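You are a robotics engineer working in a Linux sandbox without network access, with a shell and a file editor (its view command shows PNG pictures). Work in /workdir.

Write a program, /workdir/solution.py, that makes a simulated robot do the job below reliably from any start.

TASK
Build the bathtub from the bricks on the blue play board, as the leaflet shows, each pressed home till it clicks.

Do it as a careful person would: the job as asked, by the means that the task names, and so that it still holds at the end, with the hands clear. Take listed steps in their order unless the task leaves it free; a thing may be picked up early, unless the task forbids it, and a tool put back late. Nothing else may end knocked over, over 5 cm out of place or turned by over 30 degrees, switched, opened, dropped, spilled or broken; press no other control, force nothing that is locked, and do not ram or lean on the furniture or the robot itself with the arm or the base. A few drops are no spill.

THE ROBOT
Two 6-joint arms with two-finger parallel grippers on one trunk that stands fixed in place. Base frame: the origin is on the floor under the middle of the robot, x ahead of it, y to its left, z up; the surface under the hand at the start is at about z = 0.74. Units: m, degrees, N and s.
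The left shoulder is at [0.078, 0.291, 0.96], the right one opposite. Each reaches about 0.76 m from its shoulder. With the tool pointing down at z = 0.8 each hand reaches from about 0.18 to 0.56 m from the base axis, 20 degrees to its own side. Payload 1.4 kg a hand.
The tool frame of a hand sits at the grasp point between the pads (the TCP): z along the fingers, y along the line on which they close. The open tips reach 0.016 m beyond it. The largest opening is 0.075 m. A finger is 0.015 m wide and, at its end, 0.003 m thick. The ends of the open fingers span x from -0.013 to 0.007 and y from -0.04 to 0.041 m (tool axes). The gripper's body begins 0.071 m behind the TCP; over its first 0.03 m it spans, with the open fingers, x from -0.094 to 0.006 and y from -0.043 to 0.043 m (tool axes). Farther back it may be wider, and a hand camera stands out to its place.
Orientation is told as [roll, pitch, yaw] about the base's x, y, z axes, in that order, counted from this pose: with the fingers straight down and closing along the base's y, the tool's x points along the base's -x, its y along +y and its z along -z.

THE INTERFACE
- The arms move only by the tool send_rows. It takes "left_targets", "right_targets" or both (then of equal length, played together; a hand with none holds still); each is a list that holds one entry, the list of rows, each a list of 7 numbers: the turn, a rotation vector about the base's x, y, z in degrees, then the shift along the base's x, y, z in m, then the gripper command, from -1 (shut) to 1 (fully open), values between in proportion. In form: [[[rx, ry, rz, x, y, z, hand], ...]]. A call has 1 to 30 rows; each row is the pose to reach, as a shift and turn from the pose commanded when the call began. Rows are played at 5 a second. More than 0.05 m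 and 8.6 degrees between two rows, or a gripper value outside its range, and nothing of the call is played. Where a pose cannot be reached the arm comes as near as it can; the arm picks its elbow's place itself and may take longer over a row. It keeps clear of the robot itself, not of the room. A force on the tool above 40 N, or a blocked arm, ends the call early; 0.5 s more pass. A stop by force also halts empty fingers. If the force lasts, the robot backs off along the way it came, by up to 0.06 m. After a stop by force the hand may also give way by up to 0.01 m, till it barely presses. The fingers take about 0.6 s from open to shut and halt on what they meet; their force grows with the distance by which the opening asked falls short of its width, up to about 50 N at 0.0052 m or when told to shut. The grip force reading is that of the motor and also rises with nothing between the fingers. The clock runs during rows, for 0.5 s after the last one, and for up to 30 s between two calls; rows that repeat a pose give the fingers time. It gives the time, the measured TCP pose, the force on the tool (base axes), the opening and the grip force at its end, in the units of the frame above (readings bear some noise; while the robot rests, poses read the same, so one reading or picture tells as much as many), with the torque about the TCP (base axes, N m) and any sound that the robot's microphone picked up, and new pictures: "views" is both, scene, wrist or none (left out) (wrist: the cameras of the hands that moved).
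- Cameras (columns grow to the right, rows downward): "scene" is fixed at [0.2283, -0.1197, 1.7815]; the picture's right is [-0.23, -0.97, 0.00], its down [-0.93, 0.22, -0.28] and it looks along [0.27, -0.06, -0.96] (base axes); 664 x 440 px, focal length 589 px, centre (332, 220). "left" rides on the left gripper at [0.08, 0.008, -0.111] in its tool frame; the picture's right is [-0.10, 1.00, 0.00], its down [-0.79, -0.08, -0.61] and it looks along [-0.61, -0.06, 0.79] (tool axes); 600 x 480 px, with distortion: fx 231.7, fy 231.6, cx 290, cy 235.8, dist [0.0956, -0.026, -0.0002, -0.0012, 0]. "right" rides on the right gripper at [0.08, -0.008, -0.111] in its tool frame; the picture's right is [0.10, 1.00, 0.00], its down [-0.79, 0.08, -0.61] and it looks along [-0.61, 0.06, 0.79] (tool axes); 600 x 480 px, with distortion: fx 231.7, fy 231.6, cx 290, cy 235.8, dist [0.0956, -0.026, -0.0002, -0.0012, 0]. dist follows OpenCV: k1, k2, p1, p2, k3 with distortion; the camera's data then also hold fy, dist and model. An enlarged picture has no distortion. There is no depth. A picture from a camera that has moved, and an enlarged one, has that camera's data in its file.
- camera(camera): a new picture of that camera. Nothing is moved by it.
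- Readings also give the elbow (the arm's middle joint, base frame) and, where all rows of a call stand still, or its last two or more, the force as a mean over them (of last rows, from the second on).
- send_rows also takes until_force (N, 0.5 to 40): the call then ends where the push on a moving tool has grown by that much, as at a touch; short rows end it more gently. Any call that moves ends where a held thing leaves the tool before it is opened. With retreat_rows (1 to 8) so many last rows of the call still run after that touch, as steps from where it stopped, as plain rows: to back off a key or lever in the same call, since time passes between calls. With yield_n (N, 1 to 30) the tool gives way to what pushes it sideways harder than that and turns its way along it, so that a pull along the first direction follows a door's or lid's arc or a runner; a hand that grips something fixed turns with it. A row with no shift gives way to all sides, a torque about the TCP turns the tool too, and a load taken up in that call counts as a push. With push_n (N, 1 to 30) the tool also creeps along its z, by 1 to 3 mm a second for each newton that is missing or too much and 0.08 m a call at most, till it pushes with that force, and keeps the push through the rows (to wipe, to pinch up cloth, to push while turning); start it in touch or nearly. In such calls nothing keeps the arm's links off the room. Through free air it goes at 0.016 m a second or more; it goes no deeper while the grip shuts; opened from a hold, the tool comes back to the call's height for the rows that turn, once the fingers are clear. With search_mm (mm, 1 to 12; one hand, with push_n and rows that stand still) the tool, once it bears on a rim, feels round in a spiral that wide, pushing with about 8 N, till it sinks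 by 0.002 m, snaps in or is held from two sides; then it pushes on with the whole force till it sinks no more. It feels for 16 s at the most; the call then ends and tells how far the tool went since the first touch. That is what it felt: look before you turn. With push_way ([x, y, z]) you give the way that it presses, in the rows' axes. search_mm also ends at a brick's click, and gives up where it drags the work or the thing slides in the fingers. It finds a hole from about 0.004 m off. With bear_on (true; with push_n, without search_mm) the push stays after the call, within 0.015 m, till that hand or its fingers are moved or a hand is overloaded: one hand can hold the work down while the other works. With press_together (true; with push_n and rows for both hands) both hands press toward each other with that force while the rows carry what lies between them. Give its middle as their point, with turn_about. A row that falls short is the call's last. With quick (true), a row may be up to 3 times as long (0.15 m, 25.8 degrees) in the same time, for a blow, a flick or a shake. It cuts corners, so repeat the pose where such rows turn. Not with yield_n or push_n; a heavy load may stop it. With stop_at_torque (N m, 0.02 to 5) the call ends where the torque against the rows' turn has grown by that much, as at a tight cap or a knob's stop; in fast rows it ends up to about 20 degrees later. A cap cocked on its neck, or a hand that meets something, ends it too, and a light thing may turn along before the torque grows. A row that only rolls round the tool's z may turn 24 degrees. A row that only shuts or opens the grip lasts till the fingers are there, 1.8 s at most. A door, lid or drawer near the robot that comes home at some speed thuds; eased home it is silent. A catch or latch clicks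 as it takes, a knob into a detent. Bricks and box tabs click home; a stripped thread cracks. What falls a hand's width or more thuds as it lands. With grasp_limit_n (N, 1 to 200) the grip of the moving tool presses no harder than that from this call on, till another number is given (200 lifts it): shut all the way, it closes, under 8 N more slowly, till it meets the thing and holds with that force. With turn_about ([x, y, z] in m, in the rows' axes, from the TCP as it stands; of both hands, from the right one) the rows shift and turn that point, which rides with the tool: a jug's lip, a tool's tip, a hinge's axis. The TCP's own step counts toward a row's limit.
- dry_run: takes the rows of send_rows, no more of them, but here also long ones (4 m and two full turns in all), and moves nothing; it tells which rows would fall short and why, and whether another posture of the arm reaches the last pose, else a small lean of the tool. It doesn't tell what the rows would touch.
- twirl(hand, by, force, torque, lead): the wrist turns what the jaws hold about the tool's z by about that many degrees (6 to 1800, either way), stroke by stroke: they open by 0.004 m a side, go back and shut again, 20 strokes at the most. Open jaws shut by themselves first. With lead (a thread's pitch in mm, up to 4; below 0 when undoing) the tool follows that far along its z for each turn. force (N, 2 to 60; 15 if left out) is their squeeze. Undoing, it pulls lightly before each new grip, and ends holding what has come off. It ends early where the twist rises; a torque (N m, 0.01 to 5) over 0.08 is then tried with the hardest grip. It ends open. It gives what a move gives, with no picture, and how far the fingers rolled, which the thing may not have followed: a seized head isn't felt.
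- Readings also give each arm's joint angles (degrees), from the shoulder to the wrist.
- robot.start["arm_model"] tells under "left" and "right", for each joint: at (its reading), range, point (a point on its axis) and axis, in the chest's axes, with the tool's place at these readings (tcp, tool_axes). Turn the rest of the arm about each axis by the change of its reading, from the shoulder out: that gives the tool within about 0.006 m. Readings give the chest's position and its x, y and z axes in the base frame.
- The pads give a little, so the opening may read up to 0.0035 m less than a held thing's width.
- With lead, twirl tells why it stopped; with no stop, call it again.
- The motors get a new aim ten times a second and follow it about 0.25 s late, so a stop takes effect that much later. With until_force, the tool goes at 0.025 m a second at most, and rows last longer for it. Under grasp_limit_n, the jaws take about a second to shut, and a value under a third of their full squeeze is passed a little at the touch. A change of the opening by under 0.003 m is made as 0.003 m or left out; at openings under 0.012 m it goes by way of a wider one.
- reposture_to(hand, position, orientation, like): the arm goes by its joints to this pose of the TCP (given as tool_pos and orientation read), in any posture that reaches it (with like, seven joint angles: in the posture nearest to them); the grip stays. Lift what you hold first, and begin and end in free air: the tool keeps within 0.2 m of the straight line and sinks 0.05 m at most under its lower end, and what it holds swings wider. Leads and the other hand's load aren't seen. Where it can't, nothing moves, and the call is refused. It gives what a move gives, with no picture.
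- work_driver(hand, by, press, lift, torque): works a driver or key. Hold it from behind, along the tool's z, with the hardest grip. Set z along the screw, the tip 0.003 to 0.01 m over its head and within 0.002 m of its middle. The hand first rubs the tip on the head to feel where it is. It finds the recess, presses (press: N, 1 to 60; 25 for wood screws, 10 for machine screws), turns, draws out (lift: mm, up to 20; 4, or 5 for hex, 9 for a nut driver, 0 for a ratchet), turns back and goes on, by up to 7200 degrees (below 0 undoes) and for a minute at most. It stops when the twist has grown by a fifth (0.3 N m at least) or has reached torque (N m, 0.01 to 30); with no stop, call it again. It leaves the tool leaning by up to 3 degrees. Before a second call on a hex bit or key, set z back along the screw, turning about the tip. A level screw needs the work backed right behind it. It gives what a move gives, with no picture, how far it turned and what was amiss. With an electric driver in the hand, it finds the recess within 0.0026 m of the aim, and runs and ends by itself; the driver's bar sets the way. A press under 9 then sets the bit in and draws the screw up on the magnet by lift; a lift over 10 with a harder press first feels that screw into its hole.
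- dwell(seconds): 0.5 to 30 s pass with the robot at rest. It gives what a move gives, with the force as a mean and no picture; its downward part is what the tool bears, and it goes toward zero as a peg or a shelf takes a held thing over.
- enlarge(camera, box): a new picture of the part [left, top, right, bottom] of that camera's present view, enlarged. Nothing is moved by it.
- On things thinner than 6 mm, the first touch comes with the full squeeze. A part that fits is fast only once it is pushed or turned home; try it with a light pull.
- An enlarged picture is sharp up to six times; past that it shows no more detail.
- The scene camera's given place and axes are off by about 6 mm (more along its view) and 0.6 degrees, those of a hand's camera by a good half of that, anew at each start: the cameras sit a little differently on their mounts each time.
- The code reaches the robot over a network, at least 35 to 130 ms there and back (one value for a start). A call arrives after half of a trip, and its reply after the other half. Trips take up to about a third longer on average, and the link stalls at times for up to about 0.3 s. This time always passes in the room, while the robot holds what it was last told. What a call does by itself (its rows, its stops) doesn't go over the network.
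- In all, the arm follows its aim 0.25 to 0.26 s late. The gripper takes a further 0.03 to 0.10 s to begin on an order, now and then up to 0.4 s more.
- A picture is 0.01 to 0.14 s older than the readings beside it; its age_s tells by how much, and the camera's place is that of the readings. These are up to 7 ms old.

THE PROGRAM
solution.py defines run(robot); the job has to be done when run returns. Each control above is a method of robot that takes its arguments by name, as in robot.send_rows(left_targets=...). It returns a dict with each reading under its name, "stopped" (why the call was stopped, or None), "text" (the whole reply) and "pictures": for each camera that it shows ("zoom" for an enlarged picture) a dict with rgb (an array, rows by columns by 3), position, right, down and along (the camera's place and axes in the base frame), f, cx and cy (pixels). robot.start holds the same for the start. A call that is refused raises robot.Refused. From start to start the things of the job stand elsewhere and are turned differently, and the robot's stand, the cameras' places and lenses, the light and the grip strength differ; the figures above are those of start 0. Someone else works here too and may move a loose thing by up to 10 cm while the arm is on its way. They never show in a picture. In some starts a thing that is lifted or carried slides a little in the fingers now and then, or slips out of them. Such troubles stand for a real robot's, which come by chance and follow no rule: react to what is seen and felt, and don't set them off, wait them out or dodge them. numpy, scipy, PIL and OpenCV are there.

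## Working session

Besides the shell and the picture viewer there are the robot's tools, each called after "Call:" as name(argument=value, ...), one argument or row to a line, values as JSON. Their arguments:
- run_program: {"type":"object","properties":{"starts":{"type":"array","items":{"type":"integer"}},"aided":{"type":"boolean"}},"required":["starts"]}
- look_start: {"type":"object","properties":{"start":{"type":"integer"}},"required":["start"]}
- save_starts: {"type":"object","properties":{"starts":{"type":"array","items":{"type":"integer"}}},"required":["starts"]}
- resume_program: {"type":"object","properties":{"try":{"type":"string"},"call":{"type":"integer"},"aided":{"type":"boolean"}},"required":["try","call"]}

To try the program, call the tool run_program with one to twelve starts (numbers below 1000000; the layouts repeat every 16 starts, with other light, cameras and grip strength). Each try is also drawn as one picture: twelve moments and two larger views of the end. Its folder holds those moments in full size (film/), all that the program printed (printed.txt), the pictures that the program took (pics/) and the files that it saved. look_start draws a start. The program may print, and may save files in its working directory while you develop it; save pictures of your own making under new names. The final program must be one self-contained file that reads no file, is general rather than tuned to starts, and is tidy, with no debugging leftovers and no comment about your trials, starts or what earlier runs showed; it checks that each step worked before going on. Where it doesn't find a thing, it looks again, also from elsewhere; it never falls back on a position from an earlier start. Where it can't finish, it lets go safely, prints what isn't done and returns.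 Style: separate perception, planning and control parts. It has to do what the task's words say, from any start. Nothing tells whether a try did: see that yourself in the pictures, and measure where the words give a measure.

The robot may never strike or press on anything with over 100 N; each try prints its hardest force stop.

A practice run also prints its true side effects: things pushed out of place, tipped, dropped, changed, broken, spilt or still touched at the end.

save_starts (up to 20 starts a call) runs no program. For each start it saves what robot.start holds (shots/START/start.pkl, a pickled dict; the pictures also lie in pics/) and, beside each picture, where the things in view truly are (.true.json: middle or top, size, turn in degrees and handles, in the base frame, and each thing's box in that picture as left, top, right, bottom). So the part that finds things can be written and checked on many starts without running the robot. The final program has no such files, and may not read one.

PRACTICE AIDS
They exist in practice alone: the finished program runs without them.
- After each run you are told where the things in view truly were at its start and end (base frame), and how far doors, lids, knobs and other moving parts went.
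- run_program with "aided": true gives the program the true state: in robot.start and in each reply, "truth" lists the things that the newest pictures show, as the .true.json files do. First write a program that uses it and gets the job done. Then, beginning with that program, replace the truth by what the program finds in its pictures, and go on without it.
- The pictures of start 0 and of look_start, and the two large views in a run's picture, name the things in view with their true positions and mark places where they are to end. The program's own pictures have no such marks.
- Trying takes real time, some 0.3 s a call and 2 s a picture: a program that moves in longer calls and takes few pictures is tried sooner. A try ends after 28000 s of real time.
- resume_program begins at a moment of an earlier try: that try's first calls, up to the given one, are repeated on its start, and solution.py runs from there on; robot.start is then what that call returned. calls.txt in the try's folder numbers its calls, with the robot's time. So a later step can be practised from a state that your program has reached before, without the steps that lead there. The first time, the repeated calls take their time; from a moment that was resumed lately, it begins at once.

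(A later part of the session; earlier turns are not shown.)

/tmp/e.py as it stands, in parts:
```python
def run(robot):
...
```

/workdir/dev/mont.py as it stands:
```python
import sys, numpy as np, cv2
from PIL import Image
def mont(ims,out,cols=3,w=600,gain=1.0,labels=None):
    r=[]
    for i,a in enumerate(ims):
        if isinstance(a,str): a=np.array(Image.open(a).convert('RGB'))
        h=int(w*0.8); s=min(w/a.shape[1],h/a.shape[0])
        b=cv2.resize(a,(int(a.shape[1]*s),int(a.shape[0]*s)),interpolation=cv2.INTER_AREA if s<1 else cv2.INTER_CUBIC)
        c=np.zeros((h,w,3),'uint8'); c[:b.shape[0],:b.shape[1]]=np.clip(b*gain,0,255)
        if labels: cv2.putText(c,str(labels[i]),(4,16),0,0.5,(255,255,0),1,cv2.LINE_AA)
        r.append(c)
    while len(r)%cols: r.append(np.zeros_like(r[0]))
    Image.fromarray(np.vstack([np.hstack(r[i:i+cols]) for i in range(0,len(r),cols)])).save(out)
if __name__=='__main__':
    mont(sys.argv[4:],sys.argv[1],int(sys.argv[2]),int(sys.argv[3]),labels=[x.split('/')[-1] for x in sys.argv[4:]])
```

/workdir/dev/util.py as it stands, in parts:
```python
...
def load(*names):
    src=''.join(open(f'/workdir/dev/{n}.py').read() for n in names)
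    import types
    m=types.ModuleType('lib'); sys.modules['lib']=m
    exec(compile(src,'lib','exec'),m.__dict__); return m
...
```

```bash
cd /workdir/dev; cat g5_arm.py x_dev.py util.py
```

```text
# =============================================================================
# Control: one arm with its gripper and its camera
# =============================================================================

FRICTION = np.array([0.3, 1.0, 0.6, 0.4, 0.35, 0.33])
STIFFNESS = np.array([80.0, 80.0, 80.0, 10.0, 10.0, 10.0])
TRIMMING = [1, 3, 4, 5]


class Setback(Exception):
    """A step did not go as planned, and the table has to be looked at again."""


class Stopped(Setback):
    """The robot ended a move by itself, as it does when something holds the tool back."""


class Arm:
    """Moves by joint angles, allowing for friction and for the error of its readings."""

    def __init__(self, robot, side):
        start = robot.start
        self.robot, self.side, self.reply = robot, side, start
        self.kinematics = Kinematics(start["arm_model"][side], 1000 * np.array(start["chest position"]))
        self.commanded, self.opening = read_pose(start, side), WIDEST
        self.lens = {key: value for key, value in start["pictures"][side].items() if key != "rgb"}
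        self.tool_in_camera = inverse(Picture.read(start["pictures"][side]).camera) @ self.commanded
        self.error, self.sag, self.friction = np.zeros(6), np.zeros(6), FRICTION.copy()
        self.slack, self.trimmed, self.lift = np.array([0.8 * FRICTION] * 2), np.zeros(6), 1.0
        self.slack[:, 1] = 1.2, 0.7
        self.clicks = 0

    @property
    def angles(self):
        return np.delete(self.reply[self.side + "_joint angles"], 2)

    @property
    def width(self):
        return 1000 * self.reply[self.side + "_gripper_width"]

    @property
    def pose(self):
        return self.pose_at(self.angles)

    @property
    def camera(self):
        return self.pose @ inverse(self.tool_in_camera)

    def _error_at(self, tool):
        return (self.error.reshape(2, 3) @ turn(self.kinematics.bearing(tool) * Z).T).ravel()

    def pose_at(self, angles):
        read = self.kinematics.forward(angles)
        return nudged(read, self._error_at(read))

    def angles_for(self, tool):
        return self.kinematics.solve(nudged(tool, -self._error_at(tool)))[0]

    def margin(self, tool):
        return self.kinematics.margin(nudged(tool, -self._error_at(tool)))

    def correct(self, tool):
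        """Take this as the true pose of the tool."""
        read = self.kinematics.forward(self.angles)
        self.error = (difference(tool, read).reshape(2, 3) @ turn(self.kinematics.bearing(read) * Z)).ravel()

    def send(self, commands, opening=None):
        """Play joint commands, a row each, with more rows in between where a step is too long."""
        self.opening = self.opening if opening is None else min(opening, WIDEST)
        poses = [self.commanded]
        for command in commands:
            last, goal = poses[-1], self.kinematics.forward(command)
            step = difference(goal, last)
            count = int(max(norm(step[:3]) / 48, norm(step[3:]) / 8.2)) + 1
            poses += [blend(last, goal, (i + 1) / count) for i in range(count)]
        for first in range(1, len(poses), 30):
            batch = poses[first:first + 30]
            steps = [difference(p, self.commanded) for p in batch]
            rows = [[*step[3:].tolist(), *(step[:3] / 1000).tolist(), 2 * self.opening / WIDEST - 1] for step in steps]
            self.reply = self.robot.send_rows(**{self.side + "_targets": [rows]})
            self.clicks += str(self.reply.get("heard")).count("click")
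            if self.reply.get('heard') or 'held' in str(self.reply['stopped']): log('  HEARD', self.reply.get('heard'), self.reply['stopped'])
            self.commanded = batch[-1]
            if self.reply["stopped"]:
                self.commanded = read_pose(self.reply, self.side)
                raise Stopped(f"the {self.side} arm was stopped: {self.reply['stopped']}")

    def follow(self, path, opening=None, free=True):
        """Run through joint angles; from a move in free air, learn how far the joints fall short."""
        steps = np.diff([self.angles, *path], axis=0)
        ways, way = [], np.zeros(6)
        for step in steps:
            way = np.where(np.abs(step) > 0.03, np.sign(step), way)
            ways.append(way)
        commands = [angles + self.sag + self.friction * way for angles, way in zip(path, ways)]
        self.send(commands + commands[-1:], opening)
        if free:
            short = np.clip(path[-1] - self.angles, -1, 1) * (np.abs(steps[-3:].sum(0)) > 0.5)
            self.sag += 0.4 * short
            self.friction = np.clip(self.friction + 0.2 * way * short, 0.3 * FRICTION, 2.5 * FRICTION)

    def glide(self, *goals, pace=12.0, opening=None, free=True):
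        """Move the tool along straight lines, by pace millimetres a row."""
        path, last = [], self.pose
        for goal in goals:
            path += [self.angles_for(p) for p in straight(last, goal, pace)]
            last = goal
        self.follow(path, opening, free)

    def rest(self, opening=None, rows=2):
        """Stop pushing, and then set the fingers."""
        self.send([self.angles + self.sag] * rows, opening)

    def lower(self, goal):
        """Go down to a pose and on till something bears the tool."""
        for extra in (5, 10, 16):
            target = shift(0, 0, -extra) @ goal
            self.glide(target, pace=7, free=False)
            if self.pose[2, 3] - target[2, 3] > 3:
                break
        self.rest(rows=1)

    def trim(self, point, error, again, landing):
        """Mend a small error (x, y, z, yaw) at a point by kicks that overcome the joints' friction.

        With landing, the tool hops: the shoulder lifts it a little and sets it down again.
        With again, the error is what the last trim left, and the kicks are tuned by it."""
        angles, tool = self.angles, self.pose
        local = shift(*apply(inverse(tool), point))
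        effects = np.array([difference(self.pose_at(angles + step) @ local, tool @ local)[[0, 1, 2, 5]]
                            for step in np.eye(6)[TRIMMING]]).T
        change = np.zeros(6)
        change[TRIMMING] = np.linalg.solve(effects, -np.asarray(error))
        if again:
            self._tune(change, landing)
        drop, change[1] = change[1], change[1] * (not landing)
        way = np.sign(change) * (np.abs(change) > 0.05)
        self.trimmed = change * np.abs(way)
        neutral = angles + self.sag
        kick = neutral + way * (self.slack[(way > 0) * 1, range(6)] + np.minimum(np.abs(change), 0.6)) + self.trimmed
        hold, shoulder = neutral + self.trimmed, np.eye(6)[1]
        if landing:
            up, down = -(self.friction[1] + self.lift) * shoulder, (self.friction[1] + max(drop, 0)) * shoulder
            self.send([neutral + up, kick + up, kick + up, hold + down, hold + down + 0.6 * shoulder])
        else:
            self.send([kick, kick, hold])

    def _tune(self, left, landing):
        way = np.sign(self.trimmed)
        if landing and np.abs(left - self.trimmed)[3:5].max() < 0.035:
            self.lift = min(self.lift + 0.2, 2.5)
            return
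        self.lift -= 0.03 * landing
        for joint in np.flatnonzero(way):
            index = int(way[joint] > 0), joint
            self.slack[index] = np.clip(self.slack[index] + np.clip(0.6 * way[joint] * left[joint], -0.15, 0.15),
                                        0, 2.5 * FRICTION[joint])

    def press(self, point, force, righting=(0, 0, 0)):
        """Press straight down through a point for a moment, while the tool turns about it by righting."""
        angles, tool, pivot = self.angles, self.pose, shift(*point)
        change = self.angles_for(pivot @ pose(turn(righting)) @ inverse(pivot) @ tool) - self.angles_for(tool)
        change += self.friction * np.clip(change / 0.2, -1, 1) * [1, 0, 0, 0, 1, 1]
        bend = np.degrees(self.kinematics.torques(angles, point, -force * Z) / STIFFNESS)
        try:
            self.send([angles + self.sag + change + share * bend for share in (0.3, 0.6, 0.85, 1, 1, 1, 0.5, 0.05)])
        except Stopped as e:
            log('  press stopped', str(e)[30:90])
            self.rest(rows=1)
        log('press', force, 'right', np.array(righting), 'dq', self.angles - angles, self.reply.get('heard'))

    def picture(self, points):
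        """An enlarged picture that shows these points of the room, with the gripper masked."""
        camera = self.camera
        points = apply(inverse(camera), points)
        flat = np.clip(points[:, :2] / np.maximum(points[:, 2:], 20), -1.3, 1.3)
        square = (flat ** 2).sum(1, keepdims=True)
        k1, k2 = self.lens["dist"][:2]
        pixels = self.lens["f"] * flat * (1 + k1 * square + k2 * square ** 2) + [self.lens["cx"], self.lens["cy"]]
        size = np.array(self.robot.start["pictures"][self.side]["rgb"].shape[1::-1])
        half = np.minimum(size / 2, size / 2 * max(1 / 6, (np.ptp(pixels, axis=0) / size).max()))
        middle = np.clip((pixels.min(0) + pixels.max(0)) / 2, half, size - half)
        box = np.r_[middle - half, middle + half].round().astype(int).tolist()
        picture = Picture.read(self.robot.enlarge(camera=self.side, box=box)["pictures"]["zoom"])
        picture.camera = camera
        mask_gripper(picture, self.tool_in_camera, self.width)
        return picture

    def calibrate(self):
        """Find out how the camera sits on the gripper, from the look of the fingers."""
        shots = []
        for opening in (WIDEST, 22.0):
            self.rest(opening)
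            picture = self.picture(apply(self.pose, list(product((-25, 15), (-62, 62), (-35, 25)))))
            picture.blocked[:] = 0
            shots.append((picture, self.width))
        score, tool = locate_fingers(shots, self.tool_in_camera)
        if score > 0.5:
            self.tool_in_camera = tool
        return score > 0.5

    def top_view(self):
        """The table under the camera as seen from straight above."""
        foot = self.camera[:3, 3] * [1, 1, 0] + STUD_LEVEL * Z
        frame = pose(turn(self.kinematics.bearing(self.pose) * Z), foot)
        tiles = [self.picture(apply(frame, list(product(outward, across, [0]))))
                 for outward in ((-125, 90), (80, 295)) for across in ((-185, 5), (-5, 185))]
        return top_view(tiles, self.camera)


# ---- development helpers ----
import pickle, builtins, os
np.set_printoptions(suppress=True, linewidth=220, precision=2)
_out = open('out.txt', 'a', buffering=1)
def print(*a): builtins.print(*a, file=_out)
class Rec:
    def __init__(s, robot): s.robot = robot; s.start = robot.start; s.log = []; s.Refused = robot.Refused; s.truth = robot.start.get('truth', []); s.calls = 0
    def __getattr__(s, n):
        def f(**kw):
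            r = getattr(s.robot, n)(**kw); s.calls += 1
            s.truth = r.get('truth', s.truth)
            s.log.append((n, kw, {k: v for k, v in r.items() if k not in ('pictures', 'truth')})); return r
        return f
import time, sys, traceback
log = print
T0 = time.time()
_n = [0]
def show(picture, fit, tag):
    img = picture.rgb.copy(); img[picture.blocked > 0] = img[picture.blocked > 0] * 0.7
    px = picture.project(apply(fit.place, fit.rows[:, :3]))
    for p, s in zip(px, fit.support): cv2.circle(img, tuple((np.clip(p, -99, 999) * 16).round().astype(int).tolist()), 9, (255, 255, 0) if s > .4 else (255, 0, 0), -1, cv2.LINE_AA, 4)
    _n[0] += 1; cv2.imwrite('d%03d_%s.jpg' % (_n[0], tag), img[..., ::-1]); _out.write('[%d]' % _n[0])
def keep(view, found):
    _n[0] += 1; pickle.dump(dict(rgb=view.rgb, f=view.f, centre=view.centre, camera=view.camera, blocked=view.blocked), open('v%03d.pkl' % _n[0], 'wb'))
    print('[%d] view' % _n[0], ' '.join('%s%d:%d' % (p.kind.colour[:2], len(p.kind.studs), 100 * p.evidence) for p in found))
def freeze(b, calls):
    def part(p): return dict(kind=KINDS.index(p.kind), place=p.place, evidence=p.evidence, level=p.level, view=id(p.view) if p.view is not None else None)
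    def arm(a): return {k: (v if k != 'reply' else {x: y for x, y in v.items() if x not in ('pictures', 'arm_model')}) for k, v in a.__dict__.items() if k not in ('robot', 'kinematics')}
    d = dict(arms=[arm(a) for a in b.arms], board=b.scene.board.__dict__, loose=[part(p) for p in b.scene.loose], tub=part(b.scene.tub), built=b.built,
             active=b.active.side, start=b.start0)
    pickle.dump(d, open('s%04d.pkl' % calls, 'wb'))
def thaw(robot, path):
    d = pickle.load(open(path, 'rb')); robot.start = d['start']; b = Builder(robot); b.start0 = d['start']; views = {None: None}
    for a, s in zip(b.arms, d['arms']): a.__dict__.update(s)
    b.built = d['built']; b.active = b.right if d['active'] == 'right' else b.left; b.calibrated = set(b.arms)
    def part(p): k = KINDS[p['kind']]; return Part(k, p['place'], tub_model(b.built) if k == BASE else model_of(k), p['evidence'], p['level'], False, views.setdefault(p['view'], object()))
    b.scene = Scene(Board(**d['board']), [part(p) for p in d['loose']], part(d['tub']))
    robot.calls = int(path[-8:-4]); return b
import pickle,sys,glob,os
sys.path.insert(0,'/workdir/dev')
from mont import mont
def load(*names):
    src=''.join(open(f'/workdir/dev/{n}.py').read() for n in names)
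    import types
    m=types.ModuleType('lib'); sys.modules['lib']=m
    exec(compile(src,'lib','exec'),m.__dict__); return m
import cv2,numpy as np
def draw(pic,rows,place,sup=None,img=None,s=1,col=(255,255,0)):
    img=cv2.resize(pic.rgb,None,fx=s,fy=s,interpolation=cv2.INTER_CUBIC) if img is None else img
    px=(pic.project(rows[:,:3]@place[:3,:3].T+place[:3,3])+.5)*s-.5
    for i,p in enumerate(px):
        if abs(p).max()>1e4: continue
        c=col if sup is None or sup[i]>.4 else (255,0,0)
        cv2.circle(img,tuple((p*16).round().astype(int)),10,c,-1,cv2.LINE_AA,4)
    return img
def use(g,*names):
    L=load(*names); g.update({k:v for k,v in L.__dict__.items() if not k.startswith('__')}); return L
np.set_printoptions(suppress=True,linewidth=200,precision=2)
import json
from PIL import Image
def rawpic(p):
    p=p[:-4] if p.endswith('.png') else p
    d=json.load(open(p+'.json')); d['rgb']=np.array(Image.open(p+'.png').convert('RGB')); return d
ALL=('g0_geom','g0b_bricks','g1_vision','g3_survey','g2_kin','g4_plan','g5_arm')
def names(g): return {'green base':g['BASE'],'yellow':g['FOOT'],'white two-by-eight':g['FLOOR'],'blue two':g['WATER'],'white one-by-six':g['SIDE'],'white one-by-four':g['END'],'pink':g['BATHER'],'brown':g['TRAY'],'purple':g['SOAP'],'grey one':g['PIPE'],'red':g['HOT'],'blue round':g['COLD'],'grey two':g['SPOUT']}
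```

```bash
cd /workdir/dev; cat g6_build.py
```

```text
# =============================================================================
# Control: the job
# =============================================================================


PRESSING = (29, 38)


class Builder:
    """Finds the bricks, brings each within the right arm's reach, and sets it on the base."""

    def __init__(self, robot):
        self.right, self.left = self.arms = Arm(robot, "right"), Arm(robot, "left")
        self.scene, self.built = Scene(), 0
        self.active, self.calibrated, self.held, self.seated = None, set(), None, None

    # ---- Moving about ----

    def travel(self, arm, goal, opening=None):
        """Move one arm to a pose over all parts, after the other arm has made room."""
        if self.active is not arm:
            other = self.left if arm is self.right else self.right
            other.follow(route(other, self.scene, resting(other), other.opening))
            self.active = arm
        scene, load = self.scene, []
        if self.held is not None:
            scene = scene.without(self.held.part)
            load = [apply(inverse(self.held.hold), self.held.part.model.edges[::8, :3])]
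        arm.follow(route(arm, scene, goal, max(arm.opening, opening or 0, arm.width), load), opening)
        if self.held is not None and arm.width < self.held.grasp.width - 5:
            raise Setback(f"the {self.held.part.kind} slipped out")

    # ---- Looking ----

    def view_from(self, arm, bearing):
        self.travel(arm, lookout(arm, bearing), WIDEST if arm not in self.calibrated else 6)
        if arm not in self.calibrated:
            if arm.calibrate():
                self.calibrated.add(arm)
            arm.rest(6)
        view = arm.top_view()
        found = find_upright(view, self.built)
        board = self.scene.board
        change = levelling([(part.place, in_room_axes(fit.information, view.camera),
                             BOARD if board is None else board.ground(part.middle)) for part, fit in found.items()],
                           arm.pose[:3, 3], (5, 3, 3))
        arm.correct(change @ arm.pose)
        view.camera = change @ view.camera
        for part in found:
            part.place = change @ part.place
        keep(view, found)
        return view, list(found)

    def survey(self, near=None):
        """Look the table over till all bricks are known, first around a point if one is given."""
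        scene, views, used = self.scene, [], self.built + (self.seated is not None)
        for part in scene.parts:
            part.fresh = False
        for offset in (0, 12):
            stations = [(arm, bearing + offset) for arm in (self.left, self.right) for bearing in LOOKOUTS[arm.side]]
            if near is not None:
                stations.sort(key=lambda s: abs(heading(near[:2] - s[0].kinematics.foot) - s[1])
                              + norm(near[:2] - s[0].kinematics.foot) / 10)
            for station in stations:
                views.append(self.view_from(*station))
                if near is None and station is not stations[-1]:
                    continue
                scene.board = scene.board or find_board([board_rim(*view) for view in views])
                if scene.board is None:
                    continue
                for view, parts in views:
                    scene.take_in(view, [grounded(view, part, scene.board) for part in parts], used)
                for view, _ in views:
                    for kind in scene.missing(used):
                        if kind != BASE:
                            scene.take_in(view, find_toppled(view, kind, scene.parts, scene.board), used)
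                views = []
                log('survey', 'missing', [str(k) for k in scene.missing(used)])
                if not scene.missing(used):
                    return

    def sight(self, arm, part, reach, picture=None, screens=()):
        """Find a part near its known place, and mend that place and the arm's error by it."""
        if picture is None:
            picture = arm.picture(apply(part.place, part.model.corners + np.sign(part.model.corners - part.model.centre)
                                        * [reach + 4, reach + 4, 2]))
        back = inverse(picture.camera)
        screens = [*screens, *((other.model, back @ other.place) for other in self.scene.parts
                               if other is not part and (self.held is None or other is not self.held.part)
                               and norm(other.middle - part.middle) < 130)]
        tilt = 1.5 if part.level else 4
        prior = belief(back @ part.place, back[:3, :3], (15, 15, 4), (tilt, tilt, 6))
        turns = (0, -4, 4) if reach > 10 and part.kind.studs_x > 2 else (0,)
        fit = track(picture, part.model, back @ part.place, reach, prior, screens, turns)
        show(picture, fit, 'sight')
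        if fit.score < 0.5:
            self.scene.loose = self.scene.without(part).loose
            raise Setback(f"the {part.kind} is not where it was")
        found = Part(part.kind, picture.camera @ fit.place, part.model)
        up = up_axis(part.place)
        if part.level and angle_between(found.place[:3, :3] @ up, Z) < 5:
            pivot = shift(*arm.pose[:3, 3])
            change = pivot @ pose(turn_onto(found.place[:3, :3] @ up, Z)) @ inverse(pivot)
            change = shift(0, 0, part.middle[2] - apply(change, found.middle)[2]) @ change
            arm.correct(change @ arm.pose)
            found.place, picture.camera = change @ found.place, change @ picture.camera
        else:
            part.level = False
        moved = found.middle - part.middle
        log('  sight', part.kind, 'score %.2f/%.2f' % (fit.score, fit.weakest), 'moved', moved, 'yaw %.1f' % difference(found.place, part.place)[5], 'E', arm.error)
        for other in self.scene.loose:
            if other is not part and other.view is part.view is not None and norm(moved) < 14:
                other.place = shift(*moved[:2]) @ other.place
        part.place = found.place
        return norm(moved)

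    def sight_held(self, arm, picture, reach, screens=()):
        """Measure how the held part sits in the fingers."""
        held = self.held
        mask_gripper(picture, arm.tool_in_camera, arm.width, inner_faces=False)
        place = arm.tool_in_camera @ inverse(held.hold)
        prior = belief(place, arm.tool_in_camera[:3, :3], (5, 2, 5), (2, 5, 2))
        fit = track(picture, held.part.model, place, reach, prior, screens)
        show(picture, fit, 'held')
        log('  held score %.2f/%.2f' % (fit.score, fit.weakest), difference(inverse(arm.tool_in_camera) @ fit.place, inverse(held.grasp.shut)), 'w %.1f' % arm.width)
        if fit.score > 0.45:
            held.hold = inverse(fit.place) @ arm.tool_in_camera
        return fit.score > 0.45

    # ---- Picking up and setting down ----

    def pick(self, arm, part, grasp):
        """Take a part; False if it turns out to lie so that another grasp has to be planned."""
        def error():
            return apply(inverse(part.place @ grasp.hold), arm.pose[:3, 3])

        log('PICK', part.kind, arm.side, 'at', part.middle, 'tilt %.0f' % part.tilt, 'studs' * grasp.by_studs, 'tool z', (part.place @ grasp.hold)[:3, 2], 't', arm.reply['time'])
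        self.travel(arm, backed_off(part.place @ grasp.hold, 40), grasp.opening)
        self.sight(arm, part, 24)
        if not self.scene.without(part).admits(part.place @ grasp.hold, grasp.opening, 0.5) \
                or arm.margin(part.place @ grasp.hold) < 0.5:
            return False
        if grasp.opening - grasp.width < 11.8 or norm(error()[:2]) > 7:
            arm.glide(backed_off(part.place @ grasp.hold, 9 if grasp.by_studs else 22))
            self.sight(arm, part, 6)
            log('  mouth', error())
        allowed = np.array([1.8, 1.5 if grasp.by_studs else 3.5, 1.4])
        arm.glide(shift(0, 0, -2.5 * grasp.lands) @ part.place @ grasp.hold, pace=6, free=not grasp.lands)
        for _ in range(8):
            self.sight(arm, part, 6)
            log('  at', error())
            if (np.abs(error()) < allowed).all():
                break
            miss = difference(arm.pose, part.place @ grasp.hold)
            arm.trim(arm.pose[:3, 3], 0.7 * np.r_[miss[:3], 0], False, grasp.lands)
            allowed += [0.2, 0.15, 0.2]
        else:
            arm.glide(backed_off(part.place @ grasp.hold, 40))
            return False
        hold = grasp.shut @ shift(*error() * [1, 0, 1])
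        arm.rest(0, rows=3)
        log('  shut w %.1f of %.1f' % (arm.width, grasp.width), arm.reply[arm.side + '_grip_force'])
        self.held = Held(part, grasp, hold, part.place)
        if not -5 < arm.width - grasp.width < 2.5:
            self.held = None
            arm.rest(grasp.opening, rows=3)
            arm.glide(backed_off(arm.pose, 40))
            raise Setback(f"the fingers did not close on the {part.kind}")
        lifted = shift(0, 0, 14) @ arm.pose
        arm.glide(lifted, backed_off(lifted, 12), pace=13)
        return True

    def set_down(self, arm, place):
        held = self.held
        part = held.part
        self.travel(arm, shift(0, 0, 22) @ place @ held.hold)
        self.sight_held(arm, arm.picture(apply(arm.pose @ inverse(held.hold), part.model.corners * 1.3 - 3 * Z)), 8)
        arm.lower(place @ held.hold)
        part.place = arm.pose @ inverse(held.hold)
        log('DOWN', part.kind, difference(part.place, place), 't', arm.reply['time'])
        part.place = settled(part, self.scene.board, part.middle + 1000 * Z)
        part.level, part.view, self.held = True, None, None
        arm.rest(held.grasp.opening, rows=3)
        arm.glide(backed_off(arm.pose, 12), backed_off(arm.pose, 40))

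    def ferry(self, part, spots, arms=None, yaws=range(0, 360, 20)):
        plan = plan_ferry(arms or self.arms, self.scene, part, spots, yaws)
        if plan is None:
            raise Setback(f"there is no way to move the {part.kind}")
        arm, grasp, place = plan
        if self.pick(arm, part, grasp):
            self.set_down(arm, place)
            return True
        return False

    def park(self, part):
        middle = (part.middle + self.scene.tub.middle) / 2
        return self.ferry(part, parking_spots(self.right, self.scene, middle))

    # ---- Building ----

    def prepare_site(self):
        """Bring the base to where the right arm reaches all of it with its tool upright."""
        tub = self.scene.tub
        site = sites(self.right, self.scene)[0]
        for part in in_the_way(self.scene, site):
            self.park(part)
        if self.ferry(tub, [site[:3, 3]], [self.right], (-90,) if self.built else (-90, 90)):
            if not self.built and tub.place[1, 0] > 0:
                tub.place = tub.place @ spin(Z, 180)

    def site_is_good(self):
        tub = self.scene.tub
        return (tub.level and (self.scene.board.ground(apply(tub.place, BASE.corners * [1, 0.8, 1])) == BOARD).all()
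                and all(self.right.margin(shift(0, 0, 15) @ tub.place @ step.place @ building_grasps(step)[0].hold) > 1
                        for step in LEAFLET[self.built:]))

    def gauge(self, step, reach, brick=None):
        """Where the held brick, or one that lies on the tub, is from its place, seen in one picture of both."""
        arm, tub = self.right, self.scene.tub
        place = arm.pose @ inverse(self.held.hold) if brick is None else brick.place
        span = np.maximum(step.kind.half[:2] + 6, 42) + reach
        around = np.array(list(product((-span[0], span[0]), (-span[1], span[1]), (0, 20))))
        model = model_of(step.kind)
        picture = arm.picture(np.vstack([apply(tub.place @ step.place, around), apply(place, model.corners)]))
        in_tub = inverse(tub.place) @ place
        self.sight(arm, tub, reach, picture, [(model, inverse(picture.camera) @ place)])
        back = inverse(picture.camera)
        if brick is None:
            if not self.sight_held(arm, picture, min(reach, 8), [(tub.model, back @ tub.place)]):
                raise Setback(f"the {step.kind} does not sit in the fingers as it should")
            place = arm.pose @ inverse(self.held.hold)
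        else:
            guess = back @ tub.place @ in_tub
            fit = track(picture, model, guess, reach, belief(guess, back[:3, :3], (3, 3, 3), (2, 2, 2)),
                        [(tub.model, back @ tub.place)])
            show(picture, fit, 'seated')
            if fit.score < 0.45:
                self.seated = None
                raise Setback(f"the {step.kind} is not on its place")
            place = brick.place = picture.camera @ fit.place
        reading = Reading(step, tub.place @ step.place, place, picture.camera[:3, 3])
        log(' gauge', reading.error, 'h %.2f lean %.2f' % (reading.centred_height, reading.lean), 't', arm.reply['time'], 'rt %.0f' % (time.time() - T0))
        return reading

    def over_seat(self, step, height, shy=0.0):
        """The tool's pose with the held brick over its place, shy of the bricks beside it."""
        away = -shy * sum((direction for direction, _ in walls(step)), np.zeros(3))
        return self.scene.tub.place @ shift(*away + height * Z) @ step.place @ self.held.hold

    def set_brick(self, step):
        """Bring the held brick onto its studs and press it home."""
        arm, held = self.right, self.held
        log('SET', step.kind)
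        self.travel(arm, self.over_seat(step, max(self.scene.tub.model.high[2] - step.place[2, 3], 0) + 12, 2))
        self.gauge(step, 20)
        if finger_room(step, held.hold, held.grasp) < 0.3 or angle_between(held.hold[:3, 2], -Z) > 7:
            raise Setback(f"the {step.kind} has slid in the fingers")
        wall = max([STUD_HEIGHT] + [height for _, height in walls(step)])
        arm.clicks = 0
        for _ in range(4):
            for height in sorted({wall + 6, STUD_HEIGHT + 6} if wall > 10 else {wall + 5}, reverse=True):
                arm.glide(self.over_seat(step, height, 2 if wall > 10 else 0.6), free=height > wall)
                self.gauge(step, 5)
            reading = self.engage(step)
            if reading is not None:
                self.release()
                return self.confirm(step, reading)
        raise Setback(f"the {step.kind} would not go onto its studs")

    def engage(self, step):
        """Hop the held brick about till the studs enter it, and press; the last reading, or None to begin anew."""
        arm = self.right
        levels = np.array([STUD_HEIGHT, *(height + extra for _, height in walls(step) for extra in (0, STUD_HEIGHT))])
        bias, doubt, level, hopped = 0.4, 1.2, np.inf, False
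        arm.glide(self.over_seat(step, -1, 0.3), pace=5, free=False)
        for _ in range(14):
            reading = self.gauge(step, 4)
            if arm.clicks:
                return reading
            if reading.may_be_engaged(bias, doubt):
                for force in PRESSING:
                    arm.press(reading.middle_of(np.vstack(footings(step))), force, -reading.error[3:])
                    reading, hopped = self.gauge(step, 4), False
                    if arm.clicks or not reading.may_be_engaged(bias, doubt):
                        break
                if arm.clicks or reading.may_be_engaged(bias, doubt, 3.5):
                    return reading
            height = reading.error[2] - reading.lean - bias
            last, level = level, levels[np.abs(levels - height).argmin()]
            if abs(height - level) < 1.5:
                bias, doubt = bias + height - level, 0.4
            else:
                level = height
            if norm(reading.error[:2]) > 4.5 or norm(reading.error[3:5]) > 2:
                return None
            if STUD_HEIGHT + 1.5 < level < last - 1.5 and (last < np.inf or level not in levels):
                arm.glide(self.over_seat(step, -1), pace=5, free=False)
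                hopped = False
            else:
                log('   hop', reading.miss(level), 'level %.1f bias %.2f lift %.2f' % (level, bias, arm.lift), arm.slack[:, 3:].ravel())
                arm.trim(reading.place[:3, 3], reading.miss(level), hopped and level == last, True)
                hopped = True
        return None

    def release(self):
        """Let go of the held brick at its place on the tub."""
        arm, held = self.right, self.held
        brick = self.seated = held.part
        brick.place, brick.level, brick.view, self.held = arm.pose @ inverse(held.hold), False, None, None
        self.scene.loose.remove(brick)
        arm.rest(release_opening(held.grasp), rows=3)
        arm.glide(shift(0, 0, 26) @ arm.pose, pace=9)

    def confirm(self, step, reading=None):
        """Make sure that the brick at its place is home, pressing with the fingertips over each footing if need be."""
        arm, tub, brick = self.right, self.scene.tub, self.seated
        above = shift(0, 0, 30) @ step.place @ building_grasps(step)[0].hold
        if reading is None:
            self.travel(arm, tub.place @ above)
            reading = self.gauge(step, 12, brick)
        for studs in footings(step) * 3:
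            if reading.is_home(arm.clicks > 0):
                self.built, self.seated = self.built + 1, None
                tub.model = tub_model(self.built)
                log('DONE', self.built, 'clicks', arm.clicks, 't', arm.reply['time'], 'call', arm.robot.calls, 'rt %.0f' % (time.time() - T0))
                return
            if norm(reading.aside(np.clip(reading.centred_height, 0, 5))) > 1.2 or reading.twist > 1.2:
                self.scene.loose, self.seated = self.scene.loose + [brick], None
                return
            top = step.place @ shift(*studs.mean(0) + (step.kind.height + STUD_HEIGHT + TIP) * Z)
            arm.glide(pose(tub.place[:3, :3] @ above[:3, :3], (tub.place @ top)[:3, 3] + 14 * Z), opening=0)
            self.gauge(step, 6, brick)
            arm.lower(pose(tub.place[:3, :3] @ above[:3, :3], (tub.place @ top)[:3, 3]))
            log(' tips', arm.pose[:3, 3] - (tub.place @ top)[:3, 3])
            arm.press(apply(arm.pose, TIP * Z), PRESSING[1])
            arm.glide(shift(0, 0, 22) @ arm.pose, pace=9)
            reading = self.gauge(step, 6, brick)
        raise Setback(f"the {step.kind} would not go home")

    def recover(self):
        """After a setback: empty the hand, and look again around the place where it happened."""
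        arm, held = self.active, self.held
        near = arm.pose[:3, 3]
        if held is not None and arm.width < held.grasp.width - 5:
            self.scene, self.held = self.scene.without(held.part), None
        elif held is not None:
            tub, step = self.scene.tub, LEAFLET[self.built]
            if tub is not None and norm(difference(arm.pose @ inverse(held.hold), tub.place @ step.place)[:3]) < 6:
                return self.release()
            arm.glide(shift(0, 0, 25) @ arm.pose)
            place = plan_set_down(arm, self.scene, held.part, held.grasp, parking_spots(self.right, self.scene, near))
            self.set_down(arm, held.origin if place is None else place)
            near = held.part.middle
        self.survey(near)

    def advance(self):
        """Do the next thing that the job needs."""
        step = LEAFLET[self.built]
        if self.seated is not None and self.scene.tub is not None:
            return self.confirm(step)
        if self.scene.tub is None or not any(part.kind == step.kind for part in self.scene.loose):
            raise Setback(f"the {BASE if self.scene.tub is None else step.kind} is not in sight")
        if not self.site_is_good():
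            return self.prepare_site()
        parts = [part for part in self.scene.loose if part.kind == step.kind]
        for part in parts:
            plan = plan_direct(self.right, self.scene, part, step)
            if plan is not None:
                grasp, part.place = plan
                if self.pick(self.right, part, grasp):
                    self.set_brick(step)
                return
        self.park(min(parts, key=lambda part: norm(part.middle - self.scene.tub.middle)))


@dataclass
class Held:
    part: Part
    grasp: Grasp
    hold: np.ndarray
    origin: np.ndarray
```

```bash
cd /workdir/runs; ls | tail -30 | tr '\n' ' '; grep -l search_mm */calls.txt 2>/dev/null | head; head -c 1500 029_start17/out.txt; ls 029_start17 | head -40 | tr '\n' ' '; du -sh /workdir/runs; df -h /workdir | tail -1
```

```text
022_start2 022_start3 022_start5 022_start6 022_start7 022_start8 022_start9 023_start7 024_start7 025_start7 026_start7 027_start7 028_start1 028_start13 028_start14 028_start3 028_start5 028_start6 029_start16 029_start17 029_start18 029_start19 029_start20 029_start21 029_start22 029_start23 029_start24 029_start25 029_start26 029_start27 [1] view ye8:94 ye8:90 br4:88 bl1:86 wh6:86 wh16:55
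[2] view wh16:91 ye8:91 wh6:91 wh4:89 re1:88 bl1:87 gr2:83 br4:77 pi4:59
[3] view wh6:92 pi4:91
[4] view wh16:88 pu2:88 wh6:88 bl6:68 bl6:54
[5] view bl6:88 bl6:87 gr4:87 gr2:87
survey missing ['green 6x10 plate']
[6] view ye8:89
[7] view ye8:95 ye8:89 wh6:88 wh4:88 re1:87 gr2:87 bl1:86 wh16:83 br4:79 pi4:75
[8] view wh16:91 wh6:90 pi4:89 bl1:87 gr2:87 re1:86 gr2:80 gr2:66
[9] view wh16:88 pi4:88 wh6:87 pu2:83
[10] view wh16:95 bl6:94 pu2:88 gr4:86 bl6:84 gr2:80 wh6:74
survey missing ['green 6x10 plate']
== call 64 cpu 15 rt 266
SETBACK the green 6x10 plate is not in sight call 64
[11] view bl6:90 gr4:88 bl6:87 gr2:85
survey missing ['green 6x10 plate']
[12] view pu2:90 wh16:88 wh6:87 bl6:71
survey missing ['green 6x10 plate']
[13] view wh6:94 pi4:89 pu2:53
survey missing ['green 6x10 plate']
[14] view ye8:92 wh16:91 wh6:90 re1:87 bl1:86 wh4:85 gr2:82 pi4:79 br4:73
survey missing ['green 6x10 plate']
[15] view ye8:94 ye8:90 bl1:88 br4:86 wh6:86 wh16:51
survey missing ['green 6x10 plate']
[16] view wh16:95 bl6:93 pu2:88 gr4:86 bl6:85 gr2:84 wh6:77
survey missing ['green 6x10 plate']
[17] view wh16:89 wh6:87 pu2:81 pi4:67
survey missing ['green 6x10 plate']
[18] view wh16:93 wh6:91 pi4:89 gr2:88 bl1:85 re1:84 gr2:79
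survey missing ['green 6x10 plate']
[19] view ye8:95 ye8:90 wh6:89 wh4:88 bl1:88 gr2:88 re1:83 wh16:83 br4:73 pi4:65
survey missing ['green 6x10 plate']
[20] view ye8:88
survey missing ['green 6x10 plate']
== call calls.txt film film.png log.pkl out.txt pics printed.txt solution.py v001.pkl v002.pkl v003.pkl v004.pkl v005.pkl v006.pkl v007.pkl v008.pkl v009.pkl v010.pkl v011.pkl v012.pkl v013.pkl v014.pkl v015.pkl v016.pkl v017.pkl v018.pkl v019.pkl v020.pkl v021.pkl v022.pkl v023.pkl v024.pkl v025.pkl v026.pkl v027.pkl v028.pkl v029.pkl v030.pkl v031.pkl v032.pkl 4.0G	/workdir/runs
/dev/vda        252G  5.4G   76G   7% /
```

```bash
cd /workdir/runs; for r in 029_start*; do echo $r $(ls $r/v*.pkl | wc -l) $(ls $r/pics | wc -l) $(grep -c DONE $r/out.txt); done; cat /tmp/mo.py; cat /tmp/set.sh; cat /tmp/ctx.sh; ls 029_start21/pics | head -8
```

```text
029_start16 8 226 5
029_start17 40 334 0
029_start18 9 528 9
029_start19 30 638 10
029_start20 9 298 7
029_start21 28 752 13
029_start22 14 306 7
029_start23 37 636 7
029_start24 20 264 3
029_start25 24 824 14
029_start26 10 304 9
029_start27 21 386 7
import sys,glob,cv2,numpy as np
# mo.py run ids... -> /tmp/m.jpg
ims=[]; run=None
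for a in sys.argv[1:]:
    if 'start' in a: run=a; continue
    f=glob.glob(f'/workdir/runs/{run}/d{int(a):03d}_*.jpg')
    if not f: continue
    im=cv2.imread(f[0]); im=cv2.resize(im,(480,384),interpolation=cv2.INTER_AREA); cv2.putText(im,f'{run[9:]}:{a}',(5,20),0,.6,(0,255,0),2); ims.append(im)
c=3 if len(ims)>4 else 2
while len(ims)%c: ims.append(np.zeros_like(ims[0]))
cv2.imwrite('/tmp/m.jpg',np.vstack([np.hstack(ims[i:i+c]) for i in range(0,len(ims),c)]))
#!/bin/bash
# set.sh run after-DONE-n lines : compact log of setting
awk -v n="$2" '$1=="DONE"&&$2==n{p=1} p' /workdir/runs/$1/out.txt | grep -v -E '^survey|^==|view ' | sed -E 's/ E \[.*//; s/ +/ /g; s/ (brick|plate)//; s/ score//; s/sight green 6x10/T/; s/ t [0-9.]+ rt [0-9]+//; s/ lift ([0-9.]+) \[.*/ L\1/; s/ moved \[/[/; s/\[ /[/g; s/ \]/]/g; s/ yaw.*//; s/\[([0-9]+)\] held/H\1/; s/ w [0-9.]+$//' | awk '/ T /{printf "%s ", $3; next} /^H[0-9]/{printf "%s ", $0; next} {print}' | sed -n "${3:-1},${4:-60}p" | cut -c1-${W:-170}
#!/bin/bash
# ctx.sh run pattern before after [nth]
f=/workdir/runs/$1/out.txt; n=$(grep -n -E "$2" $f | sed -n "${5:-1}p" | cut -d: -f1); a=$((n-$3)); [ $a -lt 1 ] && a=1
sed -n "$a,$((n+$4))p" $f | sed -E 's/ E \[ ?0\. +0\. +/ E[/; s/ +/ /g; s/ (brick|plate)//; s/ score//' | cut -c1-${W:-150}
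000_left.json
000_left.png
000_right.json
000_right.png
000_scene.json
000_scene.png
005_zoom.json
005_zoom.png
```

```bash
cat > /tmp/vv.py <<'E'
import sys,pickle,cv2,numpy as np
ims=[];run=None
for a in sys.argv[1:]:
    if 'start' in a: run=a; continue
    d=pickle.load(open(f'/workdir/runs/{run}/v{int(a):03d}.pkl','rb')); im=d['rgb'].copy(); im[d['blocked']>0]=im[d['blocked']>0]*.6
    im=cv2.resize(im,(800,int(800*im.shape[0]/im.shape[1])),interpolation=cv2.INTER_AREA); c=np.zeros((560,800,3),np.uint8); c[:im.shape[0]]=im[:560]
    cv2.putText(c,f'{run[9:]}:{a}',(5,20),0,.6,(0,255,0),2); ims.append(c)
while len(ims)%2: ims.append(np.zeros_like(ims[0]))
cv2.imwrite('/tmp/m.jpg',np.vstack([np.hstack(ims[i:i+2]) for i in range(0,len(ims),2)])[...,::-1])
E
python /tmp/vv.py 029_start17 3 4 8 9
```

```text
(no output)
```

View /tmp/m.jpg

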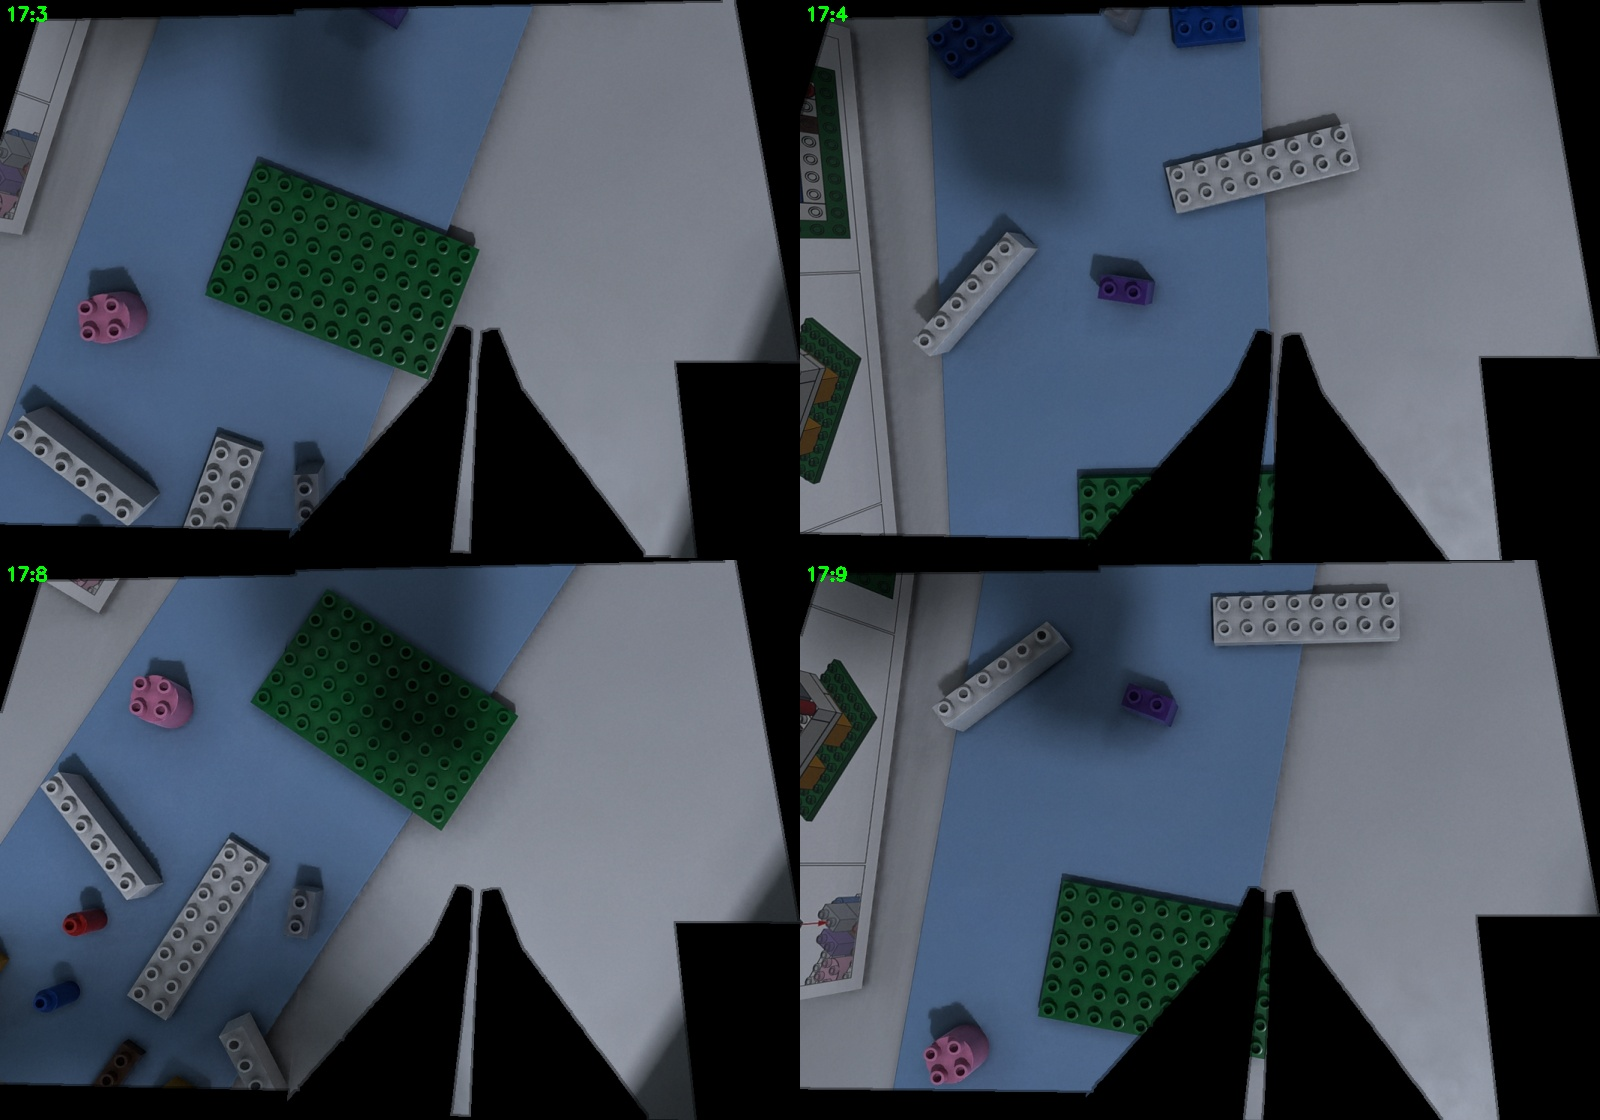

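```bash
cd /workdir; W=140 /tmp/ctx.sh 029_start24 '^SET' 8 12 1; echo; W=140 /tmp/ctx.sh 029_start26 '^SET white 2x8' 8 10 1
```

```text
survey missing ['green 6x10']
[6] view ye8:69 br4:66
[7] view wh6:88 ye8:87 re1:85 pi4:83 wh16:82 br4:74 ye8:70
[8] view wh16:94 pi4:93 wh6:91 bl1:90 gr2:90 br4:88
[9] view gr2:87 wh16:82
[10] view wh6:96 bl6:94 wh4:92 gr4:87 bl6:87 pu2:86 gr2:83 wh16:81
survey missing ['green 6x10']
== call 64 cpu 13 rt 242
SETBACK the green 6x10 is not in sight call 64
[11] view wh4:95 bl6:93 wh6:91 pu2:90 gr2:85 gr4:83
survey missing ['green 6x10']
[12] view wh16:96 wh6:94 pu2:91 bl6:87 wh4:87
survey missing ['green 6x10']
[13] view pi4:92 gr2:88 wh6:85 wh16:53
survey missing ['green 6x10', 'blue 1x1 round brick']
[14] view gr60:30 ye8:91 pi4:89 wh6:89 wh16:86 bl1:81 gr2:80 br4:76
survey missing []
== call 85 cpu 17 rt 330
PICK green 6x10 right at [ 543.71 -207.78 750.2 ] tilt 0 studs tool z [ 0. -0. -1.] t 90.8
[15] sight green 6x10 0.64/0.09 moved [ 9.41 12.43 0. ] yaw 0.4 E[-0.46 1.13 -0.68 -0. ]
[16] sight green 6x10 0.75/0.10 moved [ 0.12 -0.32 0. ] yaw 0.0 E[-0.33 0.67 -0.65 0. ]

== call 117 cpu 18 rt 732
PICK white 2x8 right at [ 450.56 -531.06 743.2 ] tilt 0 studs tool z [ 0. 0. -1.] t 167.1
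[40] sight white 2x8 0.81/0.29 moved [-8.97 -2.3 0. ] yaw 0.1 E[-7.43 0.34 1.44 0. ]
[41] sight white 2x8 0.72/0.26 moved [ 0.26 0.22 -0. ] yaw -0.1 E[-7.84 0.38 1.59 0. ]
 mouth [ 2.19 0.27 -7.05]
[42] sight white 2x8 0.74/0.24 moved [ 0.34 1.53 -0. ] yaw 0.2 E[-6.98 -0.15 2.28 -0.01]
 at [-1.05 -1.45 -1.05]
 shut w 56.3 of 57.3 54.1
SET white 2x8
[43] sight green 6x10 0.87/0.83 moved [1.83 1.63 0. ] yaw 0.1 E[0.74 -0.1 0.88 -0.01]
[44] held 0.70/0.21 [ 0.64 0.08 1.17 -0.01 -0.68 -0.21] w 56.3
 gauge [ 0.63 0.63 26.36 0.83 -2.21 0.03] h 27.32 lean 0.89 t 180.3 rt 785
[45] sight green 6x10 0.86/0.83 moved [-0.45 0.23 0. ] yaw -0.0 E[0.41 -0.11 0.66 -0.01]
[46] held 0.74/0.47 [ 0.65 0.05 1.22 0.02 -0.42 -0.21] w 56.3
 gauge [-1.26 -0.83 7.92 -0.1 0.63 0.05] h 5.85 lean 0.16 t 181.9 rt 792
[47] sight green 6x10 0.84/0.54 moved [0.03 0.49 0. ] yaw 0.1 E[1.34 -0.19 0.76 -0.01]
[48] held 0.74/0.43 [ 0.98 0.19 0.56 -0.68 -0.94 -0.66] w 56.3
 gauge [ 1.15 0.06 4.54 0.61 -0.49 0.44] h 6.34 lean 0.50 t 183.5 rt 802
 hop [1.08 0.06 0. 0.44] level 4.2 bias -0.10 lift 1.00 [0.32 0.28 0.26 0.32 0.28 0.26]
```

```bash
cd /workdir; python /tmp/mo.py 029_start24 15 16 029_start26 40 41 44 46
```

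```text
(no output)
```

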